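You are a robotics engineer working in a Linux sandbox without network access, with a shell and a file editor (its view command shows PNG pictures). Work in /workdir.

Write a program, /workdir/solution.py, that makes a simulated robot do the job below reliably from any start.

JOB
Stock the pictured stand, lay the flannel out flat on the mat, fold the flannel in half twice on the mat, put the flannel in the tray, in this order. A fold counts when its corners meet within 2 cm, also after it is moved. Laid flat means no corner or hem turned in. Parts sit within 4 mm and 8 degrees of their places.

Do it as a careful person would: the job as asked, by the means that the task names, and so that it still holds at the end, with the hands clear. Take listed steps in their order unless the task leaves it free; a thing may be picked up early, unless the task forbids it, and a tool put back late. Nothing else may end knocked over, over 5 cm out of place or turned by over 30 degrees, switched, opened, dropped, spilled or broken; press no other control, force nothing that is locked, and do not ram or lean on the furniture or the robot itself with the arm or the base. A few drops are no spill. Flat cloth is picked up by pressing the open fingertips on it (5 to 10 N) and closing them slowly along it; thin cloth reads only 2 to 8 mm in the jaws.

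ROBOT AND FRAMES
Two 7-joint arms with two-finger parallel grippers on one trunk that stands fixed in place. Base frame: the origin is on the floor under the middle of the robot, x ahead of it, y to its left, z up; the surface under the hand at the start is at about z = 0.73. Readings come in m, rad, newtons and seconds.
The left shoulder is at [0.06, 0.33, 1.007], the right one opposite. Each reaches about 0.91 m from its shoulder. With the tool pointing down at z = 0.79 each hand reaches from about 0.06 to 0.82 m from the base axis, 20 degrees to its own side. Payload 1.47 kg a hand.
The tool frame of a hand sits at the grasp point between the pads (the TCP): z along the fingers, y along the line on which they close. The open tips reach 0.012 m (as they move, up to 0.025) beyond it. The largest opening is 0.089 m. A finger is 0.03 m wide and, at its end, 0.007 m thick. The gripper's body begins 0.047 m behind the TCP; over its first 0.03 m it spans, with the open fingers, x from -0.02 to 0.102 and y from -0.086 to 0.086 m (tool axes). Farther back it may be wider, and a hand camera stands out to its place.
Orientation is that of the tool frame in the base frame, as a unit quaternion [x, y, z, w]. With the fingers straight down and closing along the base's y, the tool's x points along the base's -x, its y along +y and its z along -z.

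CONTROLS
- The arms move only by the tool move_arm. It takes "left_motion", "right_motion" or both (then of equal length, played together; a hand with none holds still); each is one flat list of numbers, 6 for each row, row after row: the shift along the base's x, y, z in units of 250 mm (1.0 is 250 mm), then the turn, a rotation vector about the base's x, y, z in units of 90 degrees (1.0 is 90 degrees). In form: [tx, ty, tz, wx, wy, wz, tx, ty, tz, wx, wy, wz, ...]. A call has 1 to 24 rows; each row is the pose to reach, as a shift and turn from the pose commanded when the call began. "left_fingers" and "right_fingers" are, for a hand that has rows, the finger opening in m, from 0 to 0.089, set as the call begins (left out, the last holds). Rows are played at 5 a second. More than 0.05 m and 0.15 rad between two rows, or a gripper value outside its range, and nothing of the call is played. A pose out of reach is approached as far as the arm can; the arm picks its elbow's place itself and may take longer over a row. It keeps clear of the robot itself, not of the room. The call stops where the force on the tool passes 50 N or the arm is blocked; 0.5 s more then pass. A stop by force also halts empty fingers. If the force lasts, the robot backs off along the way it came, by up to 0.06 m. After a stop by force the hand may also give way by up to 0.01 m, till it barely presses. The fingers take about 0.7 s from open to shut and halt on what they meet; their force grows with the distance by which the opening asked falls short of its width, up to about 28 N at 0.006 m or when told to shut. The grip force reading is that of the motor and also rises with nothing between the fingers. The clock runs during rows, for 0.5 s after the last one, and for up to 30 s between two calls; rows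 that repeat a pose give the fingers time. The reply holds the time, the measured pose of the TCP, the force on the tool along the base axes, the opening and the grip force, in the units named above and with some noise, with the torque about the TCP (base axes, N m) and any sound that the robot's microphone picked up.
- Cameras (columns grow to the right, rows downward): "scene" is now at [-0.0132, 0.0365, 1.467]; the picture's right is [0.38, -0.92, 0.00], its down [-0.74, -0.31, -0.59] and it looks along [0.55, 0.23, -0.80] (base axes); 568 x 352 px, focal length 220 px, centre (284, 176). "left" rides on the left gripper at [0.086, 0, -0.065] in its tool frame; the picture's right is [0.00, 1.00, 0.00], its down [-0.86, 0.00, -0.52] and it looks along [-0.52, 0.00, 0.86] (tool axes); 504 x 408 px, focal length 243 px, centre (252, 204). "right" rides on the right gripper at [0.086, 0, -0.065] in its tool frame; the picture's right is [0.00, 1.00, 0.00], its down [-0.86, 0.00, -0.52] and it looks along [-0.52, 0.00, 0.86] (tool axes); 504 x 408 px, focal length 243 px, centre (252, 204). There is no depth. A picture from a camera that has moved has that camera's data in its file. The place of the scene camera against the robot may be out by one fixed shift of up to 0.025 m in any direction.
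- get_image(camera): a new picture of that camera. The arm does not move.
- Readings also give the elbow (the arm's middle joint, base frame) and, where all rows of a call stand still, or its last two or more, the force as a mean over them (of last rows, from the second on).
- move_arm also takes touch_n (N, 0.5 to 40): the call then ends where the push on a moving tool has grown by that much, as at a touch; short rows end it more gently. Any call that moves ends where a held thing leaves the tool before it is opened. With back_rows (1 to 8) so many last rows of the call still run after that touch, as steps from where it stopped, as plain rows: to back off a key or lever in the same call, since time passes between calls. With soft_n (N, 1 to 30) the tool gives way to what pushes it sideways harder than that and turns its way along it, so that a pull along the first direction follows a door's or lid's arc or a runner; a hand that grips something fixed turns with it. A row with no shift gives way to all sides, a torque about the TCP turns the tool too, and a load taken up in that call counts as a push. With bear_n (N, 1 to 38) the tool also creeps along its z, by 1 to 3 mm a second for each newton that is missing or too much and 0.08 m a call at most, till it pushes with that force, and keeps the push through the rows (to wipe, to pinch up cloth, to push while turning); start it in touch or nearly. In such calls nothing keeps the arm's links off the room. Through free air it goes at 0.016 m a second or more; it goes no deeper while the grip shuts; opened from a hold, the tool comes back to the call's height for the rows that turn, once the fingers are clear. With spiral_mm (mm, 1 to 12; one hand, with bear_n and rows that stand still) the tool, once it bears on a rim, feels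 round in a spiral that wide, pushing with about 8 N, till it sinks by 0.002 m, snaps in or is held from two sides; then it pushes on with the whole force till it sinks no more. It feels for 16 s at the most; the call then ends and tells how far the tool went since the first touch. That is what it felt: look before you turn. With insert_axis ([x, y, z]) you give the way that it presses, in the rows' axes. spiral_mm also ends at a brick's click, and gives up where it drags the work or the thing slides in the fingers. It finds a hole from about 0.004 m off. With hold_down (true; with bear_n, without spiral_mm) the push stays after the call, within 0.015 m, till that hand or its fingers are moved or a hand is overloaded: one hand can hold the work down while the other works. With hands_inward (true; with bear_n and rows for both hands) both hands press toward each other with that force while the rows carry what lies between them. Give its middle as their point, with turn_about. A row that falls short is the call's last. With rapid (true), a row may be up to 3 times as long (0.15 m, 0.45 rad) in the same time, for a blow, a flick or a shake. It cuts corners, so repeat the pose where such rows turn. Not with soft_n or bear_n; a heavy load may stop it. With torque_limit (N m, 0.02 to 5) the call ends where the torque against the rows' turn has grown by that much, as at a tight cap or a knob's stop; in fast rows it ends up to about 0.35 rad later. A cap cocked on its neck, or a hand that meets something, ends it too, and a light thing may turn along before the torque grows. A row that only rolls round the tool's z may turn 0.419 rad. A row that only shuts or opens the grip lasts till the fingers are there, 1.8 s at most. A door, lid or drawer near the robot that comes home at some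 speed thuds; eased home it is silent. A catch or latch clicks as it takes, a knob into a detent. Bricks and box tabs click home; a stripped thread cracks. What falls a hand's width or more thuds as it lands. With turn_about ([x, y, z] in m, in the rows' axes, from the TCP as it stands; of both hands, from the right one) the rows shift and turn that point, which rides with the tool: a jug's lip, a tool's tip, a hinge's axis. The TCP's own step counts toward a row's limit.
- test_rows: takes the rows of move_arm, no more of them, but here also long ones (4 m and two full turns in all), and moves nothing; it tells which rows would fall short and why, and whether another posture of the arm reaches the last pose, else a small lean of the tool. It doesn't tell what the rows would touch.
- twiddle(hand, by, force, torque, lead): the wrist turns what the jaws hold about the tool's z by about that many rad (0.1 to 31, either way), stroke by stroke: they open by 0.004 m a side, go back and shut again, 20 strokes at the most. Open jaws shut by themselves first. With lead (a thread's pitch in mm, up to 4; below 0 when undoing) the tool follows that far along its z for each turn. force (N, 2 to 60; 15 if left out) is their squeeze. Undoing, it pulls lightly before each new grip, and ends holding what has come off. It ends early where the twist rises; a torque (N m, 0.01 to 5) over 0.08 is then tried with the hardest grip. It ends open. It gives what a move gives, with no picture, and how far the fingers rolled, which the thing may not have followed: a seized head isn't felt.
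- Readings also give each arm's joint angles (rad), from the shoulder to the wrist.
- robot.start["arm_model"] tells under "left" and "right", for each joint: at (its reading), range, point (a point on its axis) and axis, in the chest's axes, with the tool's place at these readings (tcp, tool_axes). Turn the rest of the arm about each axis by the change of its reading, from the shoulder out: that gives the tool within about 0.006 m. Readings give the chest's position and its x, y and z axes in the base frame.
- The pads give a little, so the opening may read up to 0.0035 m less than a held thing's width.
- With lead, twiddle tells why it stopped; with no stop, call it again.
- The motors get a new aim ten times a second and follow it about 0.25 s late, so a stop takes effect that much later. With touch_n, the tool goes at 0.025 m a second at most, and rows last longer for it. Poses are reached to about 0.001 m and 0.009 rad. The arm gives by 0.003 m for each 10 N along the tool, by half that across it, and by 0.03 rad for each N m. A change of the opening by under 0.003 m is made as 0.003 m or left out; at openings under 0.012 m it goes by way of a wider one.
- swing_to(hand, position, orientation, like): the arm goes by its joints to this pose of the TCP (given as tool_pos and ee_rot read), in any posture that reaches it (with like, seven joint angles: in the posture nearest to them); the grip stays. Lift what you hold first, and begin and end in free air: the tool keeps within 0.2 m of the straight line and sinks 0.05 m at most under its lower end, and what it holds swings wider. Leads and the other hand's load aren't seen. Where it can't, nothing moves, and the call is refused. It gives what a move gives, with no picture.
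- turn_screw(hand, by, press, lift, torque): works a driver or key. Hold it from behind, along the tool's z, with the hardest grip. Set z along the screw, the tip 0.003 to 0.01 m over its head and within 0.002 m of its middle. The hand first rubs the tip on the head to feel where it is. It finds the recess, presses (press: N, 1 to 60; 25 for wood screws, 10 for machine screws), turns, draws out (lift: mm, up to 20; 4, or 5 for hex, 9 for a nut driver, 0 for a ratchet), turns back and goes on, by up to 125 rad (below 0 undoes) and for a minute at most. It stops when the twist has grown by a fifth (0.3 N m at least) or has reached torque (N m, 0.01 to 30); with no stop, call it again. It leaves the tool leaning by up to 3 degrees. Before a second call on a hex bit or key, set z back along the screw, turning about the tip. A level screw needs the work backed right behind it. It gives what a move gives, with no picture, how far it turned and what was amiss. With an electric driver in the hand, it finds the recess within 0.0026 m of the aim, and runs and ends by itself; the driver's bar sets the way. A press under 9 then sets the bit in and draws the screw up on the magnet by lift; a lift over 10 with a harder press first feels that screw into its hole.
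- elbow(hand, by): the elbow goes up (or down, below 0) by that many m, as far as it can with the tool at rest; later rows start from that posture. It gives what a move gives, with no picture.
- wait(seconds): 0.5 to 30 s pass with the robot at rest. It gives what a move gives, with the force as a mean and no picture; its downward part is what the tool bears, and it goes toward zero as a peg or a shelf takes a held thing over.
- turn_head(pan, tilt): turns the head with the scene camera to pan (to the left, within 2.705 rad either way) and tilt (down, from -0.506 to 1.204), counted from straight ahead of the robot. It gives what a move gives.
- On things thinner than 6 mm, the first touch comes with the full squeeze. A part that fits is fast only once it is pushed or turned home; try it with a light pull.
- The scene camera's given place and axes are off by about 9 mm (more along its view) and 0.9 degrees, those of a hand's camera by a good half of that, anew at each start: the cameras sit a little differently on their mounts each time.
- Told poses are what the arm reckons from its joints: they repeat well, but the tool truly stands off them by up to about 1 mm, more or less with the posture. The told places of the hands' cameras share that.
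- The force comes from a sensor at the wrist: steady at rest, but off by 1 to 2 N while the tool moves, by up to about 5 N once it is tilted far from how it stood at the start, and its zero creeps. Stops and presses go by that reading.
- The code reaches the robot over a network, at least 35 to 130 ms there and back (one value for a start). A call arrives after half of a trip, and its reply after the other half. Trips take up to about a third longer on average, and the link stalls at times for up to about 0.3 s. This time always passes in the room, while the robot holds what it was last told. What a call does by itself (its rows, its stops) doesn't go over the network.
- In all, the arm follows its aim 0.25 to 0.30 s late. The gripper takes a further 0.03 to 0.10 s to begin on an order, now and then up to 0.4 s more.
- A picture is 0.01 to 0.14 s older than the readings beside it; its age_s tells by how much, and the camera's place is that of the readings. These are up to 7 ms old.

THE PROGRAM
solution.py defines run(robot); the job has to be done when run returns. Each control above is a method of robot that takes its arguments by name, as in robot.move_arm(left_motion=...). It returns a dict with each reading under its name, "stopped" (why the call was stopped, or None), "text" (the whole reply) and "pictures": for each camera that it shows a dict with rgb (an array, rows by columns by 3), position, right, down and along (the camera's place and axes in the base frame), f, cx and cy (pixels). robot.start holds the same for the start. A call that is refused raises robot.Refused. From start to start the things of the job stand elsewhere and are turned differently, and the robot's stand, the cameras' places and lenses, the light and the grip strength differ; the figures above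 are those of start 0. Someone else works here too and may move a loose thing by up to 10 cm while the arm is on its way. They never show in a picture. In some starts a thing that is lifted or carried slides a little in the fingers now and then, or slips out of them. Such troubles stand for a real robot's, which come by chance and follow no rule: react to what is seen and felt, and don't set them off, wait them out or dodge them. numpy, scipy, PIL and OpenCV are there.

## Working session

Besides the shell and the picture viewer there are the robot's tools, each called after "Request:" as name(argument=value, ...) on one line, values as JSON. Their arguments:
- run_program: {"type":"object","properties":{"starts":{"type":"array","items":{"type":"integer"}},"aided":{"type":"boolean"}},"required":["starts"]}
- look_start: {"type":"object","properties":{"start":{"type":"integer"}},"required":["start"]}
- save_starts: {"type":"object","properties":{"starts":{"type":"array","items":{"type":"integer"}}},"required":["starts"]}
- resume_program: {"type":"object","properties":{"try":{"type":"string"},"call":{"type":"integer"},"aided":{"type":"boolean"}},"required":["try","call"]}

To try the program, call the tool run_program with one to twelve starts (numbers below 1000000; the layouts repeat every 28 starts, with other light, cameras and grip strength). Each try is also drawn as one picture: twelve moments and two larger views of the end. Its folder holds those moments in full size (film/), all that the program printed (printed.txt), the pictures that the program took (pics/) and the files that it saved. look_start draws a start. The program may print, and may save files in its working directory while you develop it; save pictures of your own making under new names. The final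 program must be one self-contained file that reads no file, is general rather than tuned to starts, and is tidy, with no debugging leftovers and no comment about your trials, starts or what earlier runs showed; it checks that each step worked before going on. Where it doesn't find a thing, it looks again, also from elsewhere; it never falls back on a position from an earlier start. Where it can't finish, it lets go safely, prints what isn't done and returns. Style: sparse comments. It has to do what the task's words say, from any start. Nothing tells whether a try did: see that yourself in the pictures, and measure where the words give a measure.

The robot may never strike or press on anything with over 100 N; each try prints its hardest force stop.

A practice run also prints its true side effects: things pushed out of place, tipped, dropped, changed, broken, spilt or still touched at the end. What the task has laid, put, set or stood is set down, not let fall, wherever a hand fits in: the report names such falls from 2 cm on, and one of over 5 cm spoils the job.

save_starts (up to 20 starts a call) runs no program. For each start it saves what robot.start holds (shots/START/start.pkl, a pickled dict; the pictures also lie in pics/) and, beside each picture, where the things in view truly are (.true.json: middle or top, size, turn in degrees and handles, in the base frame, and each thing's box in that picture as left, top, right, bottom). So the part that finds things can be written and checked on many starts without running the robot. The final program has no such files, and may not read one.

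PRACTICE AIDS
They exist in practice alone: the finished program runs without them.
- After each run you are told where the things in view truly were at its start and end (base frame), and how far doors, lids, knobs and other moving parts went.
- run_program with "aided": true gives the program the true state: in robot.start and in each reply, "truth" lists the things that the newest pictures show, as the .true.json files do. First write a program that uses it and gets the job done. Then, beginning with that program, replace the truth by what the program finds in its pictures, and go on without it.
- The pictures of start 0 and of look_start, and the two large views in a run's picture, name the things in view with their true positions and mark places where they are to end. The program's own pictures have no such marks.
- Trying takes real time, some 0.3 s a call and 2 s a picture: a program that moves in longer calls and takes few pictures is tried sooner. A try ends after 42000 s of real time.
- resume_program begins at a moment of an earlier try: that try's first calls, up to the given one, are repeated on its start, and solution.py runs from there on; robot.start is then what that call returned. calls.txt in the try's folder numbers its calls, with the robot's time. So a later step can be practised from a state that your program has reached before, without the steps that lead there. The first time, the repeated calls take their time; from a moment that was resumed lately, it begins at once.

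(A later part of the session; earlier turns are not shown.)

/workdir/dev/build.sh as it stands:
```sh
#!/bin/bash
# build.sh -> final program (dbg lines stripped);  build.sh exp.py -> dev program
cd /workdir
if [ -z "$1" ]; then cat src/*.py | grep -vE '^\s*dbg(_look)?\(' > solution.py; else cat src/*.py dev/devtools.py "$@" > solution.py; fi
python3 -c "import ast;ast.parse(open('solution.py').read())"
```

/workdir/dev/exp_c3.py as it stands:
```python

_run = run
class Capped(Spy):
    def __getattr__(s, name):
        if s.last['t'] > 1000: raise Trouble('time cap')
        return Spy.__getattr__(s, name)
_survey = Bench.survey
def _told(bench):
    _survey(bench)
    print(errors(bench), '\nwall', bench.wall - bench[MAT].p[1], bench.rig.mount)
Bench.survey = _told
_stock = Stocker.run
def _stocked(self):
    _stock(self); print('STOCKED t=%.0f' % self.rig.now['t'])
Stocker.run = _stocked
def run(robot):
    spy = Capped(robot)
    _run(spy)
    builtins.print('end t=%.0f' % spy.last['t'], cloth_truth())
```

```bash
cd /workdir; cat dev/devtools.py; cat dev/hist.py
```

```text
# ---- development only
import builtins, os, pickle, time
np.set_printoptions(precision=4, suppress=True, linewidth=200)
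START = int(os.getcwd().split('start')[-1].split('_')[0]) if 'start' in os.getcwd() else 0
_log = open('log.txt', 'w') if 'runs' in os.getcwd() else None
def print(*a):
    builtins.print(*a, file=_log, flush=True)
TRUTH = {}
class Spy:
    """Logs calls and saves pictures."""
    STD = ('tool_pos', 'ee_rot', 'wrist_force', 'moment', 'finger_gap', 'finger_force', 'joint angles', 'elbow:', 'mean force', 'joints allow', 'chest', 'head pan', 'stops so far')
    def __init__(s, robot):
        s.r = robot; s.start = robot.start; s.Refused = robot.Refused; s.n = 0; s.last = robot.start; s.calls = open('trace.txt', 'w')
        TRUTH.update({t['name']: t for t in robot.start.get('truth', [])})
    def __getattr__(s, name):
        def call(**k):
            import sys
            f = sys._getframe(1); chain = []
            while f and len(chain) < 6:
                if f.f_code.co_name not in ('play', 'move', 'go', 'stay', 'look', '<module>', '<dictcomp>', '<listcomp>'): chain.append(f.f_code.co_name)
                if f.f_code.co_name == 'run': break
                f = f.f_back
            r = getattr(s.r, name)(**k); s.n += 1
            TRUTH.update({t['name']: t for t in r.get('truth', [])})
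            extra = [l for l in r['text'].split('\n') if not l.startswith('t:') and not any(x in l[:32] for x in s.STD) and l != 'taken']
            if name == 'get_image':
                p = r['pictures'][k['camera']]
                pickle.dump({**p, 'truth': {t['name']: t for t in r.get('truth', [])}, 'state': {a: b for a, b in s.last.items() if a not in ('pictures', 'truth', 'text')}, 'by': chain}, open('p%03d_%s_%s.pkl' % (s.n, k['camera'], chain[0]), 'wb'))
                line = k['camera']
            elif 't' in r:
                s.last = r
                line = 't=%.1f ' % r['t'] + str({a: b for a, b in k.items() if 'motion' not in a})
                for h in HANDS:
                    if h + '_motion' in k or k.get('hand') == h:
                        line += ' | %s %s F%s g%s/%s J%s' % (h[0], r[h + '_tool_pos'], r.get(h + '_mean force', r[h + '_wrist_force']), r[h + '_finger_gap'], r[h + '_finger_force'], np.round(r[h + '_joint angles'], 1).tolist())
            else: line = ''
            s.calls.write('%d %s %s %s %s\n' % (s.n, '<'.join(chain[:3]), name, line, extra or '')); s.calls.flush()
            if name != 'test_rows' and any(('out of reach' in l or 'passed its limit' in l or 'blocked' in l) for l in extra): print('!!', s.n, chain[:2], str(extra)[:200])
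            return r
        return call

NAMES = {'stand': 'polishing stand', 'tin': 'wax tin', 'lid': 'wax tin lid', 'block': 'buffing block', 'rouge': 'rouge bar', 'board': 'polishing board'}
def against_truth(t):
    T = TRUTH.get(NAMES.get(t.shape.name, t.shape.name))
    if not T: return ''
    return '[%s t%.1f/%d%s]' % (((t.p - T.get('centre', T.get('top'))) * 1000).round(1), np.degrees(t.tilt), T.get('tilt', 0),
                                '' if t.shape.form == 'disc' else ' y%.1f' % wrap(np.degrees(t.yaw) - T['yaw'], 0, 90))
def errors(bench):
    return '\n'.join('%s %.2f %s' % (s.name, t.score, against_truth(t)) for s, t in bench.things.items())
def cloth_truth():
    t = TRUTH.get('flannel')
    if not t: return ''
    c = np.array(t['own_corners']); worst = 1000 * max(norm(a - b) for a in c for b in c)
    pairs = sorted(1000 * norm(c[i] - c[j]) for i in range(4) for j in range(i))[:2]
    return 'open %s top %s %s own %s' % (t['lies_open'], t['top_z'], 'ALL %.0f' % worst if worst < 90 else 'PAIRS %.0f %.0f' % tuple(pairs) if pairs[1] < 60 else '', ' '.join('%d,%d,%d' % tuple(np.round((np.array(c) - [0, 0, .73]) * 1000)) for c in t['own_corners']))
dbg = print
def dbg_look(folder, tag, hands=None):
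    if not TRUTH: return
    def call():
        for h in (hands or sorted(folder.holding) or HANDS): folder.rig.look(h)
    call.__code__ = call.__code__.replace(co_name='dbg' + tag)
    call()
    print(tag, cloth_truth(), [folder.rig.pose(h).point([0, 0, .0255]) for h in sorted(folder.holding)], [folder.rig.gap(h) for h in sorted(folder.holding)])
def corner_truth(p):
    t = TRUTH.get('flannel')
    if not t: return ''
    c = np.array(t['own_corners']); k = np.argmin(norm(c[:, :2] - p))
    return 'c%d%s' % (k, np.round((c[k] - vec(p, TABLE)) * 1000).astype(int).tolist())
"""hist.py run...: one line per step: what was held, result"""
import sys,re
for r in sys.argv[1:]:
    print('==',r); held=[]; gaps=[]; out=''
    for l in open('/workdir/runs/%s/log.txt'%r):
        if l.startswith('near'): last=l.split()[1][0]+':'+re.search(r'c\d\[.*',l).group(0).replace(' ','')
        elif l.startswith('choose'): held.append('%s/%s'%(l.split()[1],''.join('FR'['False' in x] for x in re.findall(r'(True|False)',l)))); last=''
        elif l.startswith('pinch'): held.append((globals().get('last') or '')+' g'+','.join('%.1f'%(1000*float(x)) for x in re.findall(r'0\.\d+',l))); last=''
        elif l.startswith('stretched'): held.append('s%.0f'%(1000*float(l.split()[2])))
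        elif l.startswith('outline'):
            m=re.search(r'uneven ([\d.]+).*open ([\d.]+) top [\d.]+ (.*)own (.*)',l)
            out='u%.0f o%s %sz%s'%(float(m.group(1)),m.group(2),m.group(3),[int(c.split(',')[2]) for c in m.group(4).split()]) if m else l[:40].strip()
        elif l.startswith('STEP'): print(' ',' '.join(held),'=>',out,l.split('->')[1].strip()); held=[]
        elif l.startswith(('!!','The ','Neither')): held.append('['+l.strip()[:50]+']')
```

```bash
cd /workdir; cp -r src dev/src_v4; dev/build.sh dev/exp_c3.py; python3 -m pyflakes solution.py 2>/dev/null | head
```

```text
(no output)
```

Request:
run_program(starts=[290,291,293,294,298,299,283,307,280,287,301,304], aided=true)

```text
start 290: the program crashed; ended at 337 s after 229 calls; force stops 0; side effects: purple cloth is still touched; picture: runs/045_start290/film.png
truly, at the start (base frame, m): polishing stand middle [0.65, 0.664, 0.751], turned -51.0 degrees; wax tin middle [0.44, 0.584, 0.756], turned 99.0 degrees; buffing block middle [0.335, 0.614, 0.759], turned 164.0 degrees; rouge bar middle [0.5, 0.61, 0.767], turned 114.0 degrees; wax tin lid middle [0.339, 0.526, 0.741], turned 52.0 degrees; flannel middle [0.563, 0.304, 0.749], its own corners [[0.439, 0.368, 0.746], [0.483, 0.309, 0.731], [0.604, 0.194, 0.731], [0.647, 0.417, 0.731]], 30% lying open; mat top [0.5, 0.295, 0.73], turned -90.0 degrees; cloth tray top [0.469, -0.051, 0.734], turned -75.0 degrees; tray middle [0.469, -0.051, 0.741], turned -75.0 degrees; polishing board middle [0.487, 0.654, 0.735], turned -85.0 degrees; leaflet middle [0.801, 0.176, 0.863], turned -103.0 degrees
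truly, at the end (base frame, m): flannel middle [0.384, 0.192, 0.748], its own corners [[0.242, 0.228, 0.733], [0.3, 0.186, 0.731], [0.52, 0.162, 0.731], [0.533, 0.286, 0.731]], 39% lying open; cloth tray top [0.467, -0.048, 0.734], turned -88.0 degrees; tray middle [0.467, -0.048, 0.741], turned -88.0 degrees
Traceback (most recent call last):
  File "solution.py", line 2106, in run
    worker.run()
    ~~~~~~~~~~^^
  File "solution.py", line 2082, in run
    self.let_go()
    ~~~~~~~~~~~^^
  File "solution.py", line 1800, in let_go
    path = [(min(up, 0.3) - 0.02, up)] * (up > 0.08) + [(0, self.bench.support(end) - TABLE + 0.012)]
           ~~~~~~~~~~~~~~~~~~~~~~~~~~~~^~~~~~~~~~~~~
TypeError: can't multiply sequence by non-int of type 'numpy.bool'

During handling of the above exception, another exception occurred:

Traceback (most recent call last):
  File "solution.py", line 2201, in run
    _run(spy)
    ~~~~^^^^^
  File "solution.py", line 2112, in run
    worker.let_go()
    ~~~~~~~~~~~~~^^
  File "solution.py", line 1800, in let_go
    path = [(min(up, 0.3) - 0.02, up)] * (up > 0.08) + [(0, self.bench.support(end) - TABLE + 0.012)]
           ~~~~~~~~~~~~~~~~~~~~~~~~~~~~^~~~~~~~~~~~~
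TypeError: can't multiply sequence by non-int of type 'numpy.bool'

start 291: the program crashed; ended at 423 s after 316 calls; force stops 0; side effects: purple cloth is still touched; picture: runs/045_start291/film.png
truly, at the start (base frame, m): polishing stand middle [0.487, 0.755, 0.75], turned -57.0 degrees; wax tin middle [0.304, 0.59, 0.756], turned 176.0 degrees; buffing block middle [0.504, 0.59, 0.759], turned 116.0 degrees; rouge bar middle [0.262, 0.78, 0.741], turned 178.0 degrees; wax tin lid middle [0.326, 0.724, 0.745], turned 113.0 degrees; flannel middle [0.538, 0.326, 0.753], its own corners [[0.417, 0.348, 0.745], [0.468, 0.295, 0.731], [0.631, 0.266, 0.731], [0.558, 0.435, 0.735]], 19% lying open; mat top [0.45, 0.295, 0.73], turned -90.0 degrees; cloth tray top [0.47, 0.021, 0.734], turned -80.0 degrees; tray middle [0.47, 0.021, 0.741], turned -80.0 degrees; polishing board middle [0.425, 0.641, 0.735], turned -90.0 degrees
truly, at the end (base frame, m): polishing stand middle [0.485, 0.705, 0.751], turned -11.0 degrees; buffing block middle [0.495, 0.704, 0.767], turned 169.0 degrees; rouge bar middle [0.552, 0.692, 0.775], turned -102.0 degrees; flannel middle [0.368, 0.264, 0.756], its own corners [[0.247, 0.226, 0.769], [0.314, 0.223, 0.734], [0.481, 0.246, 0.731], [0.345, 0.371, 0.733]], 17% lying open; mat top [0.45, 0.295, 0.73], turned -90.0 degrees; cloth tray top [0.472, -0.019, 0.734], turned -90.0 degrees; tray middle [0.472, -0.019, 0.741], turned -90.0 degrees; polishing board middle [0.425, 0.641, 0.735], turned -90.0 degrees
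Traceback (most recent call last):
  File "solution.py", line 2106, in run
    worker.run()
    ~~~~~~~~~~^^
  File "solution.py", line 2082, in run
    self.let_go()
    ~~~~~~~~~~~^^
  File "solution.py", line 1800, in let_go
    path = [(min(up, 0.3) - 0.02, up)] * (up > 0.08) + [(0, self.bench.support(end) - TABLE + 0.012)]
           ~~~~~~~~~~~~~~~~~~~~~~~~~~~~^~~~~~~~~~~~~
TypeError: can't multiply sequence by non-int of type 'numpy.bool'

During handling of the above exception, another exception occurred:

Traceback (most recent call last):
  File "solution.py", line 2201, in run
    _run(spy)
    ~~~~^^^^^
  File "solution.py", line 2112, in run
    worker.let_go()
    ~~~~~~~~~~~~~^^
  File "solution.py", line 1800, in let_go
    path = [(min(up, 0.3) - 0.02, up)] * (up > 0.08) + [(0, self.bench.support(end) - TABLE + 0.012)]
           ~~~~~~~~~~~~~~~~~~~~~~~~~~~~^~~~~~~~~~~~~
TypeError: can't multiply sequence by non-int of type 'numpy.bool'

start 293: the program ran to its end; ended at 1001 s after 651 calls; force stops 0; side effects: none; picture: runs/045_start293/film.png
truly, at the start (base frame, m): polishing stand middle [0.549, 0.441, 0.751], turned 107.0 degrees; wax tin middle [0.515, 0.638, 0.753], turned -19.0 degrees; buffing block middle [0.243, 0.655, 0.754], turned 135.0 degrees; rouge bar middle [0.374, 0.539, 0.767], turned 128.0 degrees; wax tin lid middle [0.396, 0.458, 0.745], turned -48.0 degrees; flannel middle [0.498, 0.21, 0.749], its own corners [[0.378, 0.275, 0.745], [0.407, 0.194, 0.731], [0.537, 0.125, 0.731], [0.553, 0.316, 0.731]], 26% lying open; mat top [0.45, 0.195, 0.73], turned -90.0 degrees; cloth tray top [0.4, -0.178, 0.734], turned -92.0 degrees; polishing board middle [0.422, 0.534, 0.735], turned -97.0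 degrees; leaflet middle [0.716, 0.101, 0.863], turned -95.0 degrees; tray middle [0.4, -0.178, 0.741], turned -92.0 degrees
truly, at the end (base frame, m): polishing stand middle [0.511, 0.502, 0.751], turned 130.0 degrees; wax tin middle [0.547, 0.46, 0.764], turned -24.0 degrees; buffing block middle [0.505, 0.509, 0.767], turned 131.0 degrees; rouge bar middle [0.467, 0.553, 0.775], turned 131.0 degrees; wax tin lid middle [0.547, 0.46, 0.779], turned -52.0 degrees; flannel middle [0.469, 0.196, 0.731], its own corners [[0.63, 0.024, 0.731], [0.297, 0.035, 0.741], [0.307, 0.371, 0.738], [0.637, 0.358, 0.741]], 100% lying open; mat top [0.45, 0.195, 0.73], turned -90.0 degrees; cloth tray top [0.4, -0.178, 0.734], turned -92.0 degrees; polishing board middle [0.422, 0.534, 0.735], turned -97.0 degrees; tray middle [0.4, -0.178, 0.741], turned -92.0 degrees
end t=1001 open 1.0 top 0.741  own 630,24,1 297,35,11 307,371,8 637,358,11

start 294: the program ran to its end; ended at 639 s after 421 calls; force stops 0; side effects: none; picture: runs/045_start294/film.png
truly, at the start (base frame, m): polishing stand middle [0.581, 0.646, 0.75], turned 93.0 degrees; wax tin middle [0.421, 0.709, 0.753], turned 68.0 degrees; buffing block middle [0.413, 0.578, 0.759], turned 36.0 degrees; rouge bar middle [0.373, 0.502, 0.767], turned -65.0 degrees; wax tin lid middle [0.326, 0.588, 0.745], turned -116.0 degrees; flannel middle [0.475, 0.293, 0.751], its own corners [[0.346, 0.301, 0.735], [0.396, 0.266, 0.731], [0.542, 0.213, 0.731], [0.522, 0.406, 0.732]], 25% lying open; mat top [0.45, 0.245, 0.73], turned -90.0 degrees; cloth tray top [0.383, 0.001, 0.734], turned -97.0 degrees; polishing board middle [0.405, 0.593, 0.735], turned -93.0 degrees; tray middle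 [0.383, 0.001, 0.741], turned -97.0 degrees; leaflet middle [0.727, 0.257, 0.863], turned -90.0 degrees
truly, at the end (base frame, m): polishing stand middle [0.538, 0.606, 0.751], turned 94.0 degrees; buffing block middle [0.538, 0.615, 0.767], turned 94.0 degrees; rouge bar middle [0.534, 0.674, 0.775], turned -87.0 degrees; wax tin lid middle [0.541, 0.55, 0.779], turned -113.0 degrees; flannel middle [0.375, -0.034, 0.737], its own corners [[0.45, -0.113, 0.735], [0.459, -0.111, 0.736], [0.461, -0.111, 0.738], [0.45, -0.112, 0.745]], 26% lying open; mat top [0.45, 0.245, 0.73], turned -90.0 degrees; cloth tray top [0.383, -0.036, 0.734], turned -91.0 degrees; polishing board middle [0.406, 0.593, 0.735], turned -93.0 degrees; tray middle [0.383, -0.036, 0.741], turned -91.0 degrees
end t=639 open 0.26 top 0.748 ALL 13 own 450,-113,5 459,-111,6 461,-111,8 450,-112,15

start 298: the program ran to its end; ended at 965 s after 600 calls; force stops 1, the hardest at 79 N; side effects: none; picture: runs/045_start298/film.png
truly, at the start (base frame, m): polishing stand middle [0.533, 0.454, 0.751], turned -91.0 degrees; wax tin middle [0.566, 0.621, 0.756], turned 124.0 degrees; buffing block middle [0.302, 0.535, 0.759], turned 95.0 degrees; rouge bar middle [0.363, 0.501, 0.767], turned -136.0 degrees; wax tin lid middle [0.304, 0.61, 0.745], turned 61.0 degrees; flannel middle [0.51, 0.175, 0.753], its own corners [[0.413, 0.238, 0.731], [0.435, 0.162, 0.731], [0.571, 0.091, 0.731], [0.58, 0.275, 0.731]], 20% lying open; mat top [0.45, 0.195, 0.73], turned -90.0 degrees; cloth tray top [0.469, -0.055, 0.734], turned -108.0 degrees; polishing board middle [0.425, 0.54, 0.735], turned -90.0 degrees; tray middle [0.469, -0.055, 0.741], turned -108.0 degrees
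truly, at the end (base frame, m): polishing stand middle [0.475, 0.523, 0.751], turned -90.0 degrees; buffing block middle [0.474, 0.514, 0.767], turned 90.0 degrees; rouge bar middle [0.475, 0.455, 0.775], turned -90.0 degrees; wax tin lid middle [0.474, 0.579, 0.779], turned 60.0 degrees; flannel middle [0.467, -0.096, 0.738], its own corners [[0.546, -0.173, 0.735], [0.537, -0.176, 0.751], [0.546, -0.18, 0.738], [0.548, -0.175, 0.737]], 27% lying open; mat top [0.45, 0.195, 0.73], turned -90.0 degrees; cloth tray top [0.472, -0.094, 0.734], turned -91.0 degrees; polishing board middle [0.435, 0.544, 0.735], turned -89.0 degrees; tray middle [0.472, -0.094, 0.741], turned -91.0 degrees
end t=964 open 0.27 top 0.751 ALL 19 own 546,-173,5 537,-176,21 546,-180,8 548,-175,7

start 299: the program crashed; ended at 306 s after 219 calls; force stops 0; side effects: purple cloth is still touched; picture: runs/045_start299/film.png
truly, at the start (base frame, m): polishing stand middle [0.572, 0.571, 0.751], turned 75.0 degrees; wax tin middle [0.44, 0.709, 0.756], turned 8.0 degrees; buffing block middle [0.39, 0.601, 0.759], turned -10.0 degrees; rouge bar middle [0.29, 0.55, 0.767], turned 152.0 degrees; wax tin lid middle [0.276, 0.694, 0.745], turned 57.0 degrees; flannel middle [0.528, 0.27, 0.754], its own corners [[0.41, 0.323, 0.735], [0.451, 0.264, 0.731], [0.589, 0.185, 0.731], [0.602, 0.365, 0.731]], 20% lying open; mat top [0.45, 0.295, 0.73], turned -90.0 degrees; cloth tray top [0.406, 0.061, 0.734], turned -92.0 degrees; tray middle [0.406, 0.061, 0.741], turned -92.0 degrees; leaflet middle [0.781, 0.188, 0.863], turned -101.0 degrees
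truly, at the end (base frame, m): polishing stand middle [0.552, 0.606, 0.751], turned 75.0 degrees; buffing block middle [0.555, 0.615, 0.767], turned -105.0 degrees; rouge bar middle [0.569, 0.671, 0.775], turned 165.0 degrees; wax tin lid middle [0.537, 0.552, 0.779], turned 57.0 degrees; flannel middle [0.439, 0.274, 0.75], its own corners [[0.258, 0.306, 0.779], [0.382, 0.249, 0.731], [0.593, 0.208, 0.731], [0.546, 0.378, 0.733]], 33% lying open; mat top [0.45, 0.295, 0.73], turned -90.0 degrees; cloth tray top [0.405, 0.023, 0.734], turned -92.0 degrees; tray middle [0.405, 0.023, 0.741], turned -92.0 degrees; polishing board middle [0.432, 0.623, 0.735], turned -87.0 degrees
Traceback (most recent call last):
  File "solution.py", line 2106, in run
    worker.run()
    ~~~~~~~~~~^^
  File "solution.py", line 2082, in run
    self.let_go()
    ~~~~~~~~~~~^^
  File "solution.py", line 1800, in let_go
    path = [(min(up, 0.3) - 0.02, up)] * (up > 0.08) + [(0, self.bench.support(end) - TABLE + 0.012)]
           ~~~~~~~~~~~~~~~~~~~~~~~~~~~~^~~~~~~~~~~~~
TypeError: can't multiply sequence by non-int of type 'numpy.bool'

During handling of the above exception, another exception occurred:

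Traceback (most recent call last):
  File "solution.py", line 2201, in run
    _run(spy)
    ~~~~^^^^^
  File "solution.py", line 2112, in run
    worker.let_go()
    ~~~~~~~~~~~~~^^
  File "solution.py", line 1800, in let_go
    path = [(min(up, 0.3) - 0.02, up)] * (up > 0.08) + [(0, self.bench.support(end) - TABLE + 0.012)]
           ~~~~~~~~~~~~~~~~~~~~~~~~~~~~^~~~~~~~~~~~~
TypeError: can't multiply sequence by non-int of type 'numpy.bool'

start 283: the program ran to its end; ended at 1003 s after 633 calls; force stops 0; side effects: purple cloth is still touched; picture: runs/045_start283/film.png
truly, at the start (base frame, m): polishing stand middle [0.586, 0.549, 0.751], turned 43.0 degrees; wax tin middle [0.429, 0.472, 0.756], turned -113.0 degrees; buffing block middle [0.282, 0.49, 0.759], turned 106.0 degrees; rouge bar middle [0.247, 0.432, 0.757], turned 57.0 degrees; wax tin lid middle [0.31, 0.637, 0.745], turned 153.0 degrees; flannel middle [0.465, 0.219, 0.754], its own corners [[0.339, 0.211, 0.735], [0.4, 0.179, 0.731], [0.556, 0.175, 0.731], [0.456, 0.347, 0.731]], 21% lying open; mat top [0.45, 0.195, 0.73], turned -90.0 degrees; cloth tray top [0.372, -0.139, 0.734], turned -96.0 degrees; leaflet middle [0.692, 0.118, 0.863], turned -97.0 degrees; tray middle [0.372, -0.139, 0.741], turned -96.0 degrees; polishing board middle [0.442, 0.546, 0.735], turned -87.0 degrees
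truly, at the end (base frame, m): 
end t=1003 open 0.66 top 0.794  own 260,197,44 455,354,31 624,170,9 350,123,3

start 307: the program ran to its end; ended at 1003 s after 661 calls; force stops 0; side effects: none; picture: runs/045_start307/film.png
truly, at the start (base frame, m): polishing stand middle [0.437, 0.444, 0.751], turned -91.0 degrees; wax tin middle [0.244, 0.567, 0.752], turned 116.0 degrees; buffing block middle [0.259, 0.472, 0.759], turned 176.0 degrees; rouge bar middle [0.315, 0.452, 0.767], turned 91.0 degrees; wax tin lid middle [0.591, 0.55, 0.745], turned 24.0 degrees; flannel middle [0.46, 0.222, 0.75], its own corners [[0.332, 0.216, 0.731], [0.395, 0.187, 0.731], [0.548, 0.163, 0.731], [0.477, 0.352, 0.731]], 24% lying open; mat top [0.45, 0.195, 0.73], turned -90.0 degrees; cloth tray top [0.38, -0.036, 0.734], turned -88.0 degrees; tray middle [0.38, -0.036, 0.741], turned -88.0 degrees; leaflet middle [0.706, 0.125, 0.863], turned -75.0 degrees
truly, at the end (base frame, m): polishing stand middle [0.431, 0.5, 0.751], turned -92.0 degrees; buffing block middle [0.432, 0.491, 0.767], turned 88.0 degrees; rouge bar middle [0.428, 0.432, 0.775], turned 88.0 degrees; flannel middle [0.428, 0.228, 0.731], its own corners [[0.584, 0.046, 0.735], [0.255, 0.077, 0.742], [0.272, 0.403, 0.731], [0.603, 0.379, 0.737]], 99% lying open; mat top [0.45, 0.195, 0.73], turned -90.0 degrees; cloth tray top [0.378, -0.075, 0.734], turned -90.0 degrees; tray middle [0.378, -0.075, 0.741], turned -90.0 degrees; polishing board middle [0.414, 0.523, 0.735], turned -100.0 degrees; leaflet middle [0.757, 0.136, 0.863], turned -82.0 degrees
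end t=1003 open 0.99 top 0.742  own 584,46,5 255,77,12 272,403,1 603,379,7

start 280: the program crashed; ended at 727 s after 492 calls; force stops 0; side effects: purple cloth is still touched; picture: runs/045_start280/film.png
truly, at the start (base frame, m): polishing stand middle [0.632, 0.645, 0.751], turned -30.0 degrees; wax tin middle [0.445, 0.584, 0.756], turned -62.0 degrees; buffing block middle [0.362, 0.487, 0.756], turned -48.0 degrees; rouge bar middle [0.512, 0.53, 0.767], turned 122.0 degrees; wax tin lid middle [0.323, 0.665, 0.745], turned 9.0 degrees; flannel middle [0.484, 0.218, 0.748], its own corners [[0.351, 0.205, 0.731], [0.416, 0.176, 0.731], [0.568, 0.163, 0.731], [0.491, 0.354, 0.731]], 30% lying open; mat top [0.5, 0.245, 0.73], turned -90.0 degrees; cloth tray top [0.451, -0.131, 0.734], turned -93.0 degrees; polishing board middle [0.478, 0.598, 0.735], turned -93.0 degrees; tray middle [0.451, -0.131, 0.741], turned -93.0 degrees
truly, at the end (base frame, m): polishing stand middle [0.559, 0.642, 0.751], turned -31.0 degrees; buffing block middle [0.567, 0.638, 0.767], turned -30.0 degrees; rouge bar middle [0.617, 0.608, 0.775], turned 150.0 degrees; wax tin lid middle [0.511, 0.671, 0.779], turned 9.0 degrees; flannel middle [0.521, 0.285, 0.893], its own corners [[0.51, 0.178, 0.942], [0.588, 0.305, 0.803], [0.568, 0.337, 0.923], [0.551, 0.277, 0.917]], 12% lying open; mat top [0.5, 0.245, 0.73], turned -90.0 degrees; cloth tray top [0.451, -0.131, 0.734], turned -93.0 degrees; tray middle [0.451, -0.131, 0.741], turned -93.0 degrees; leaflet middle [0.873, 0.255, 0.863], turned -72.0 degrees; polishing board middle [0.478, 0.598, 0.735], turned -93.0 degrees
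Traceback (most recent call last):
  File "solution.py", line 2106, in run
    worker.run()
    ~~~~~~~~~~^^
  File "solution.py", line 2082, in run
    self.let_go()
    ~~~~~~~~~~~^^
  File "solution.py", line 1800, in let_go
    path = [(min(up, 0.3) - 0.02, up)] * (up > 0.08) + [(0, self.bench.support(end) - TABLE + 0.012)]
           ~~~~~~~~~~~~~~~~~~~~~~~~~~~~^~~~~~~~~~~~~
TypeError: can't multiply sequence by non-int of type 'numpy.bool'

During handling of the above exception, another exception occurred:

Traceback (most recent call last):
  File "solution.py", line 2201, in run
    _run(spy)
    ~~~~^^^^^
  File "solution.py", line 2112, in run
    worker.let_go()
    ~~~~~~~~~~~~~^^
  File "solution.py", line 1800, in let_go
    path = [(min(up, 0.3) - 0.02, up)] * (up > 0.08) + [(0, self.bench.support(end) - TABLE + 0.012)]
           ~~~~~~~~~~~~~~~~~~~~~~~~~~~~^~~~~~~~~~~~~
TypeError: can't multiply sequence by non-int of type 'numpy.bool'

start 287: the program ran to its end; ended at 881 s after 570 calls; force stops 0; side effects: none; picture: runs/045_start287/film.png
truly, at the start (base frame, m): polishing stand middle [0.51, 0.739, 0.751], turned 68.0 degrees; wax tin middle [0.3, 0.522, 0.753], turned -128.0 degrees; buffing block middle [0.368, 0.649, 0.759], turned 68.0 degrees; rouge bar middle [0.317, 0.787, 0.741], turned -180.0 degrees; wax tin lid middle [0.258, 0.658, 0.745], turned -88.0 degrees; flannel middle [0.499, 0.252, 0.748], its own corners [[0.363, 0.293, 0.731], [0.414, 0.239, 0.731], [0.568, 0.157, 0.731], [0.559, 0.377, 0.731]], 32% lying open; mat top [0.45, 0.295, 0.73], turned -90.0 degrees; cloth tray top [0.398, -0.06, 0.734], turned -72.0 degrees; tray middle [0.398, -0.06, 0.741], turned -72.0 degrees
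truly, at the end (base frame, m): polishing stand middle [0.516, 0.662, 0.751], turned 69.0 degrees; wax tin middle [0.495, 0.61, 0.764], turned -97.0 degrees; buffing block middle [0.519, 0.671, 0.767], turned 69.0 degrees; wax tin lid middle [0.495, 0.61, 0.779], turned -108.0 degrees; flannel middle [0.387, -0.059, 0.738], its own corners [[0.472, -0.126, 0.735], [0.474, -0.127, 0.747], [0.477, -0.128, 0.745], [0.474, -0.124, 0.736]], 26% lying open; mat top [0.45, 0.295, 0.73], turned -90.0 degrees; cloth tray top [0.397, -0.057, 0.734], turned -83.0 degrees; tray middle [0.397, -0.057, 0.741], turned -83.0 degrees; polishing board middle [0.425, 0.64, 0.735], turned -90.0 degrees
end t=881 open 0.26 top 0.751 ALL 12 own 472,-126,5 474,-127,17 477,-128,15 474,-124,6

start 301: the program ran to its end; ended at 891 s after 555 calls; force stops 0; side effects: none; picture: runs/045_start301/film.png
truly, at the start (base frame, m): polishing stand middle [0.57, 0.525, 0.751], turned 85.0 degrees; wax tin middle [0.456, 0.558, 0.756], turned -137.0 degrees; buffing block middle [0.448, 0.654, 0.756], turned 173.0 degrees; rouge bar middle [0.328, 0.481, 0.767], turned 31.0 degrees; wax tin lid middle [0.32, 0.554, 0.745], turned 120.0 degrees; flannel middle [0.416, 0.205, 0.752], its own corners [[0.293, 0.196, 0.742], [0.35, 0.162, 0.731], [0.511, 0.163, 0.733], [0.438, 0.33, 0.732]], 20% lying open; mat top [0.45, 0.195, 0.73], turned -90.0 degrees; cloth tray top [0.372, -0.045, 0.734], turned -95.0 degrees; tray middle [0.372, -0.045, 0.741], turned -95.0 degrees; polishing board middle [0.459, 0.538, 0.735], turned -86.0 degrees; leaflet middle [0.792, 0.149, 0.863], turned -74.0 degrees
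truly, at the end (base frame, m): polishing stand middle [0.571, 0.525, 0.751], turned 85.0 degrees; buffing block middle [0.573, 0.534, 0.767], turned 85.0 degrees; rouge bar middle [0.577, 0.594, 0.775], turned 85.0 degrees; wax tin lid middle [0.565, 0.469, 0.779], turned 115.0 degrees; flannel middle [0.36, -0.085, 0.738], its own corners [[0.437, -0.165, 0.74], [0.439, -0.164, 0.738], [0.439, -0.17, 0.737], [0.436, -0.161, 0.735]], 25% lying open; mat top [0.45, 0.195, 0.73], turned -90.0 degrees; cloth tray top [0.371, -0.084, 0.734], turned -92.0 degrees; tray middle [0.371, -0.084, 0.741], turned -92.0 degrees; polishing board middle [0.459, 0.538, 0.735], turned -86.0 degrees
end t=891 open 0.25 top 0.749 ALL 10 own 437,-165,10 439,-164,8 439,-170,7 436,-161,5

start 304: the program ran to its end; ended at 1000 s after 668 calls; force stops 0; side effects: none; picture: runs/045_start304/film.png
truly, at the start (base frame, m): polishing stand middle [0.54, 0.591, 0.751], turned 88.0 degrees; wax tin middle [0.451, 0.632, 0.756], turned -75.0 degrees; buffing block middle [0.544, 0.453, 0.759], turned -95.0 degrees; rouge bar middle [0.237, 0.625, 0.741], turned 4.0 degrees; wax tin lid middle [0.452, 0.516, 0.745], turned -3.0 degrees; flannel middle [0.516, 0.199, 0.75], its own corners [[0.412, 0.273, 0.745], [0.426, 0.192, 0.731], [0.557, 0.105, 0.731], [0.577, 0.318, 0.736]], 28% lying open; mat top [0.45, 0.195, 0.73], turned -90.0 degrees; cloth tray top [0.419, -0.074, 0.734], turned -74.0 degrees; tray middle [0.419, -0.074, 0.741], turned -74.0 degrees; leaflet middle [0.733, 0.189, 0.863], turned -88.0 degrees; polishing board middle [0.436, 0.532, 0.735], turned -90.0 degrees
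truly, at the end (base frame, m): polishing stand middle [0.342, 0.55, 0.751], turned 88.0 degrees; wax tin middle [0.341, 0.493, 0.764], turned -75.0 degrees; buffing block middle [0.343, 0.559, 0.767], turned -91.0 degrees; rouge bar middle [0.344, 0.618, 0.775], turned 89.0 degrees; wax tin lid middle [0.341, 0.493, 0.779], turned -5.0 degrees; flannel middle [0.358, 0.204, 0.738], its own corners [[0.377, 0.107, 0.731], [0.463, 0.17, 0.731], [0.422, 0.104, 0.731], [0.414, 0.107, 0.731]], 28% lying open; mat top [0.45, 0.195, 0.73], turned -90.0 degrees; cloth tray top [0.419, -0.114, 0.734], turned -91.0 degrees; tray middle [0.419, -0.114, 0.741], turned -91.0 degrees; polishing board middle [0.431, 0.536, 0.735], turned -90.0 degrees
end t=1000 open 0.28 top 0.763 PAIRS 9 37 own 377,107,1 463,170,1 422,104,1 414,107,1
```

```bash
cd /workdir; python3 dev/hist.py $(ls runs | grep ^045)
```

```text
== 045_start280
  3.70/FF r:c0[-3,-2,1] g3.3 l:c3[-2,-2,2] g2.2 s254 => u82 o0.74  z[1, 12, 1, 1] 0 t=414
  1.55/FF l:c2[-1,-2,1] g3.0 r:c1[-3,-2,12] g8.5 s317 => outline 1.024 uneven -0.0 [0.3412 0.3444 0 t=487
   => outline 1.025 uneven -1.8 [0.3419 0.3444 1 t=534
  [!! 364 ['raise_elbow', 'hover'] ['right hand out o]  g3.0,2.2 => u170 o0.51 PAIRS 7 8 z[2, 3, 1, 1] 2 t=586
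   g2.2  g2.2  g4.1 => u246 o0.26 PAIRS 3 16 z[1, 1, 1, 2] 0 t=658
== 045_start283
  [The stand is not fully stocked: the tin was not fo] 2.11/RF r:c0[0,7,5] g2.4 l:c3[-3,8,1] g3.3 s297 => u89 o0.73  z[18, 7, 1, 12] 0 t=359
  2.05/FF r:c0[27,5,18] g3.3 l:c1[0,1,6] g3.3 s277 => u44 o0.69  z[46, 23, 1, 13] 0 t=427
  1.14/FF l:c2[-108,93,1] g2.4 r:c1[-1,144,23] g2.4 s277 => u38 o0.96  z[1, 7, 34, 3] 0 t=502
  1.00/FF l:c1[-1,0,7] g2.7 [!! 348 ['raise_elbow', 'hover'] ['right hand out o] r:c0[-2,-1,1] g2.7 s317 => u17 o0.96  z[10, 8, 4, 1] 0 t=578
   => u12 o0.97  z[10, 8, 4, 1] 1 t=624
   g2.1,2.7 => u196 o0.89  z[9, 7, 4, 1] 2 t=674
   g2.4  g2.4  g3.6 => u245 o0.89  z[9, 7, 4, 1] 0 t=747
  4.33/FF r:c0[-3,-27,9] g2.4 [!! 499 ['raise_elbow', 'hover'] ['left hand out of] [!! 514 ['close', 'take_tip'] ['left hand out of re] l:c3[154,-1,1] g3.6 s318 => u149 o0.89  z[9, 7, 4, 1] 0 t=834
  5.49/RF r:c0[28,24,9] g2.1 l:c3[134,-12,1] g2.1 s238 => u117 o0.66  z[44, 31, 9, 3] 0 t=905
  5.18/FF l:c2[13,-13,9] g2.7 r:c3[-108,64,3] g2.7 s204 => u104 o0.66  z[44, 31, 9, 3] 0 t=974
== 045_start287
  3.59/FF r:c0[-3,1,1] g2.7 l:c3[0,-2,1] g2.7 s274 => u84 o0.74  z[1, 16, 1, 1] 0 t=492
  1.90/FF l:c2[0,-2,1] g2.4 r:c1[-12,56,16] g3.2 s293 => u79 o0.76  z[1, 8, 8, 12] 0 t=570
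  2.24/FF l:c3[-2,-1,12] g2.0 [!! 398 ['raise_elbow', 'hover'] ['right hand out o] r:c0[-2,1,1] g1.2 r:c0[-1,2,1] g2.7 s303 => u3 o0.99  z[11, 7, 1, 1] 0 t=659
   => u2 o0.99  z[11, 5, 1, 1] 1 t=701
   g2.7,2.7 => u166 o0.52 PAIRS 3 9 z[12, 7, 5, 4] 2 t=756
   g3.6  g6.8 => u247 o0.26 ALL 18 z[1, 15, 11, 1] 3 t=819
  [!! 536 ['raise_elbow', 'hover'] ['right hand out o]  g4.0,6.4 => u247 o0.26 ALL 12 z[5, 17, 15, 6] 4 t=878
== 045_start290
== 045_start291
== 045_start293
  3.09/RF r:c0[8,-2,15] g2.0 [!! 218 ['raise_elbow', 'hover'] ['left hand out of] l:c3[-1,-2,1] g2.8 s319 => u14 o0.98  z[2, 1, 1, 1] 0 t=354
   => u19 o0.98  z[1, 1, 1, 1] 0 t=399
  1.05/FF l:c2[1,0,1] g2.8 r:c1[0,-1,1] g2.8 s313 => u0 o1.0  z[1, 14, 12, 13] 0 t=474
   => u0 o0.98  z[1, 13, 11, 12] 1 t=522
  [!! 339 ['raise_elbow', 'hover'] ['right hand out o] => u2 o0.98  z[1, 13, 11, 12] 1 t=542
  [!! 354 ['raise_elbow', 'hover'] ['right hand out o] => u3 o0.98  z[1, 13, 11, 12] 1 t=562
   => u2 o0.98  z[1, 13, 11, 12] 0 t=580
   => u9 o0.98  z[1, 13, 10, 12] 1 t=628
   => u12 o0.98  z[1, 13, 10, 12] 1 t=633
   => u11 o0.98  z[1, 13, 10, 12] 1 t=638
   => u11 o0.98  z[1, 13, 10, 12] 0 t=643
   => u9 o0.98  z[1, 13, 10, 11] 1 t=680
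   => u10 o0.98  z[1, 13, 10, 11] 1 t=686
   => u10 o0.98  z[1, 13, 10, 11] 1 t=690
   => u10 o0.98  z[1, 13, 10, 11] 0 t=696
   => u28 o0.93  z[4, 13, 9, 13] 0 t=735
  0.48/FF l:c2[1,1,9] g2.0 r:c1[0,2,13] g2.8 s319 => u0 o1.0  z[1, 11, 8, 11] 0 t=806
   => outline 1.019 uneven -1.3 [0.3401 0.3412 1 t=855
   => outline 1.011 uneven -0.3 [0.3393 0.3404 1 t=874
   => outline 1.011 uneven -0.4 [0.3388 0.3399 1 t=893
   => outline 1.010 uneven -0.5 [0.3388 0.3396 0 t=912
   => outline 1.022 uneven -3.1 [0.341  0.3419 1 t=958
  [!! 617 ['raise_elbow', 'hover'] ['right hand out o] => outline 1.012 uneven -1.3 [0.3391 0.3405 1 t=978
   => outline 1.012 uneven -1.3 [0.3397 0.3406 1 t=996
== 045_start294
  4.14/RF r:c0[4,-6,5] g2.1 l:c3[1,-3,2] g3.6 s302 => u116 o0.65  z[5, 5, 1, 0] 0 t=356
  1.67/FF r:c0[0,1,5] g2.9 l:c1[-1,-1,5] g2.9 s316 => u9 o0.98  z[7, 8, 6, 5] 0 t=426
   => u8 o0.98  z[6, 8, 6, 5] 1 t=468
  [!! 309 ['raise_elbow', 'hover'] ['left hand out of]  g2.9,2.9 => u170 o0.49 PAIRS 4 11 z[4, 1, 1, 8] 2 t=518
   g4.4  g4.7 => u248 o0.26 ALL 21 z[1, 1, 3, 10] 3 t=578
   g4.7,5.7 => u248 o0.26 ALL 13 z[5, 6, 8, 15] 4 t=636
== 045_start298
  2.70/FF r:c0[-1,0,1] g10.8 l:c3[-3,7,3] g3.2 s275 => u26 o0.95  z[2, 9, 1, -16] 0 t=388
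  1.60/FF r:c1[-3,4,9] g3.2 l:c2[-3,20,1] g2.8 s297 => u4 o1.0  z[1, 2, 9, 13] 0 t=475
   => u30 o0.91  z[2, 2, 4, 1] 0 t=526
  2.19/FF [!! 356 ['close', 'take_tip'] ['stopped in row 1 (l] l:c2[-3,2,4] g2.0 r:c1[-1,6,2] g2.4 s312 => u3 o0.99  z[1, 1, 9, 5] 0 t=606
   => u4 o1.0  z[1, 1, 9, 5] 0 t=657
  0.82/FF l:c3[-1,-1,5] g2.0 r:c0[0,2,1] g2.8 s317 => u1 o1.0  z[12, 11, 1, 1] 0 t=732
   => u1 o1.0  z[11, 11, 1, 1] 1 t=781
  [!! 485 ['raise_elbow', 'hover'] ['right hand out o]  g2.8,2.8 => u168 o0.53 PAIRS 13 14 z[13, 13, 1, 1] 2 t=834
   g4.0  g6.0 => u248 o0.26 ALL 20 z[1, 17, 3, 2] 3 t=896
  [!! 563 ['raise_elbow', 'hover'] ['right hand out o]  g4.8,6.0 => u248 o0.27 ALL 19 z[5, 21, 8, 7] 4 t=962
== 045_start299
== 045_start301
  2.18/FF => u266 o0.2  z[12, 1, 3, 2] 0 t=386
  2.09/RF r:c0[5,9,12] g1.9 l:c3[-8,-1,2] g3.2 s317 => u58 o0.87  z[1, 5, 1, 26] 0 t=463
  1.77/FF r:c0[-1,2,1] g2.9 l:c1[-1,1,5] g2.9 s315 => u1 o1.0  z[10, 10, 2, 1] 0 t=538
   => u4 o1.0  z[9, 9, 2, 1] 0 t=587
  0.53/FF l:c2[-1,0,2] g2.9 r:c3[-1,1,1] g2.9 s319 => outline 1.021 uneven -1.4 [0.3432 0.3409 0 t=668
   => u0 o1.0  z[1, 1, 8, 13] 1 t=715
   g2.9,2.9 => u162 o0.53 PAIRS 2 19 z[3, 1, 1, 17] 2 t=764
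   g3.6  g6.0 => u246 o0.26 ALL 18 z[6, 4, 3, 1] 3 t=824
   g4.3,6.0 => u248 o0.25 ALL 10 z[10, 8, 7, 5] 4 t=889
== 045_start304
  3.31/FF r:c0[-6,22,16] g4.1 l:c3[-1,-1,2] g2.4 s274 => u147 o0.62  z[16, 3, 1, 2] 0 t=479
  1.65/RF r:c0[-3,9,16] g2.4 l:c3[1,3,2] g2.7 s311 => u21 o0.96  z[1, 4, 1, 1] 0 t=552
   => u15 o0.97  z[3, 22, 1, 1] 0 t=602
  2.65/FF l:c2[-1,-3,1] g0.0 l:c2[-1,-3,1] g0.0 l:c2[0,-5,1] g0.0 l:c2[1,-5,1] g0.0 => u16 o0.97  z[3, 22, 1, 1] 0 t=670
  2.36/FF l:c2[1,1,1] g2.7 r:c1[-4,16,22] g2.0 s318 => u0 o0.98  z[5, 1, 16, 12] 0 t=748
   => u2 o1.0  z[5, 1, 11, 10] 1 t=797
  [!! 542 ['raise_elbow', 'hover'] ['right hand out o]  g2.7,2.7 => u170 o0.52 PAIRS 8 8 z[7, 3, 1, 1] 2 t=849
  [!! 575 ['raise_elbow', 'hover'] ['right hand out o]  g3.6  g2.4  g3.6 => u246 o0.26 ALL 37 z[10, 1, 1, 1] 0 t=921
== 045_start307
  2.73/FF r:c2[5,2,1] g3.2 [!! 273 ['raise_elbow', 'hover'] ['left hand out of] l:c3[-61,18,1] g9.2 s183 => u134 o0.58  z[1, 2, 11, 1] 0 t=436
  3.79/FF l:c0[-1,-1,1] g2.7 r:c1[11,70,2] g2.7 s249 => u70 o0.8  z[10, 1, 1, 2] 0 t=500
  2.05/FF r:c0[4,0,10] g2.4 [!! 353 ['raise_elbow', 'hover'] ['left hand out of] l:c3[-2,-1,2] g0.0 l:c3[-1,-1,2] g2.7 s311 => u23 o0.92  z[1, 3, 15, 1] 0 t=599
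  1.13/FF l:c2[-2,5,15] g1.5 r:c1[-2,2,3] g2.7 s301 => u6 o0.99  z[6, 13, 1, 8] 0 t=676
   => u5 o0.99  z[5, 12, 1, 7] 1 t=721
  [!! 473 ['raise_elbow', 'hover'] ['right hand out o] => u7 o0.99  z[5, 12, 1, 7] 1 t=741
   => u6 o0.99  z[5, 12, 1, 7] 1 t=759
   => u6 o0.99  z[5, 12, 1, 7] 0 t=778
   => u5 o0.99  z[5, 12, 1, 7] 1 t=824
   => u5 o0.99  z[5, 12, 1, 7] 1 t=842
   => u7 o0.99  z[5, 12, 1, 7] 1 t=860
   => u8 o0.99  z[5, 12, 1, 7] 0 t=878
   => u5 o0.99  z[5, 12, 1, 7] 1 t=924
  [!! 604 ['raise_elbow', 'hover'] ['right hand out o] => u6 o0.99  z[5, 12, 1, 7] 1 t=944
   => u6 o0.99  z[5, 12, 1, 7] 1 t=962
   => u7 o0.99  z[5, 12, 1, 7] 0 t=980
```

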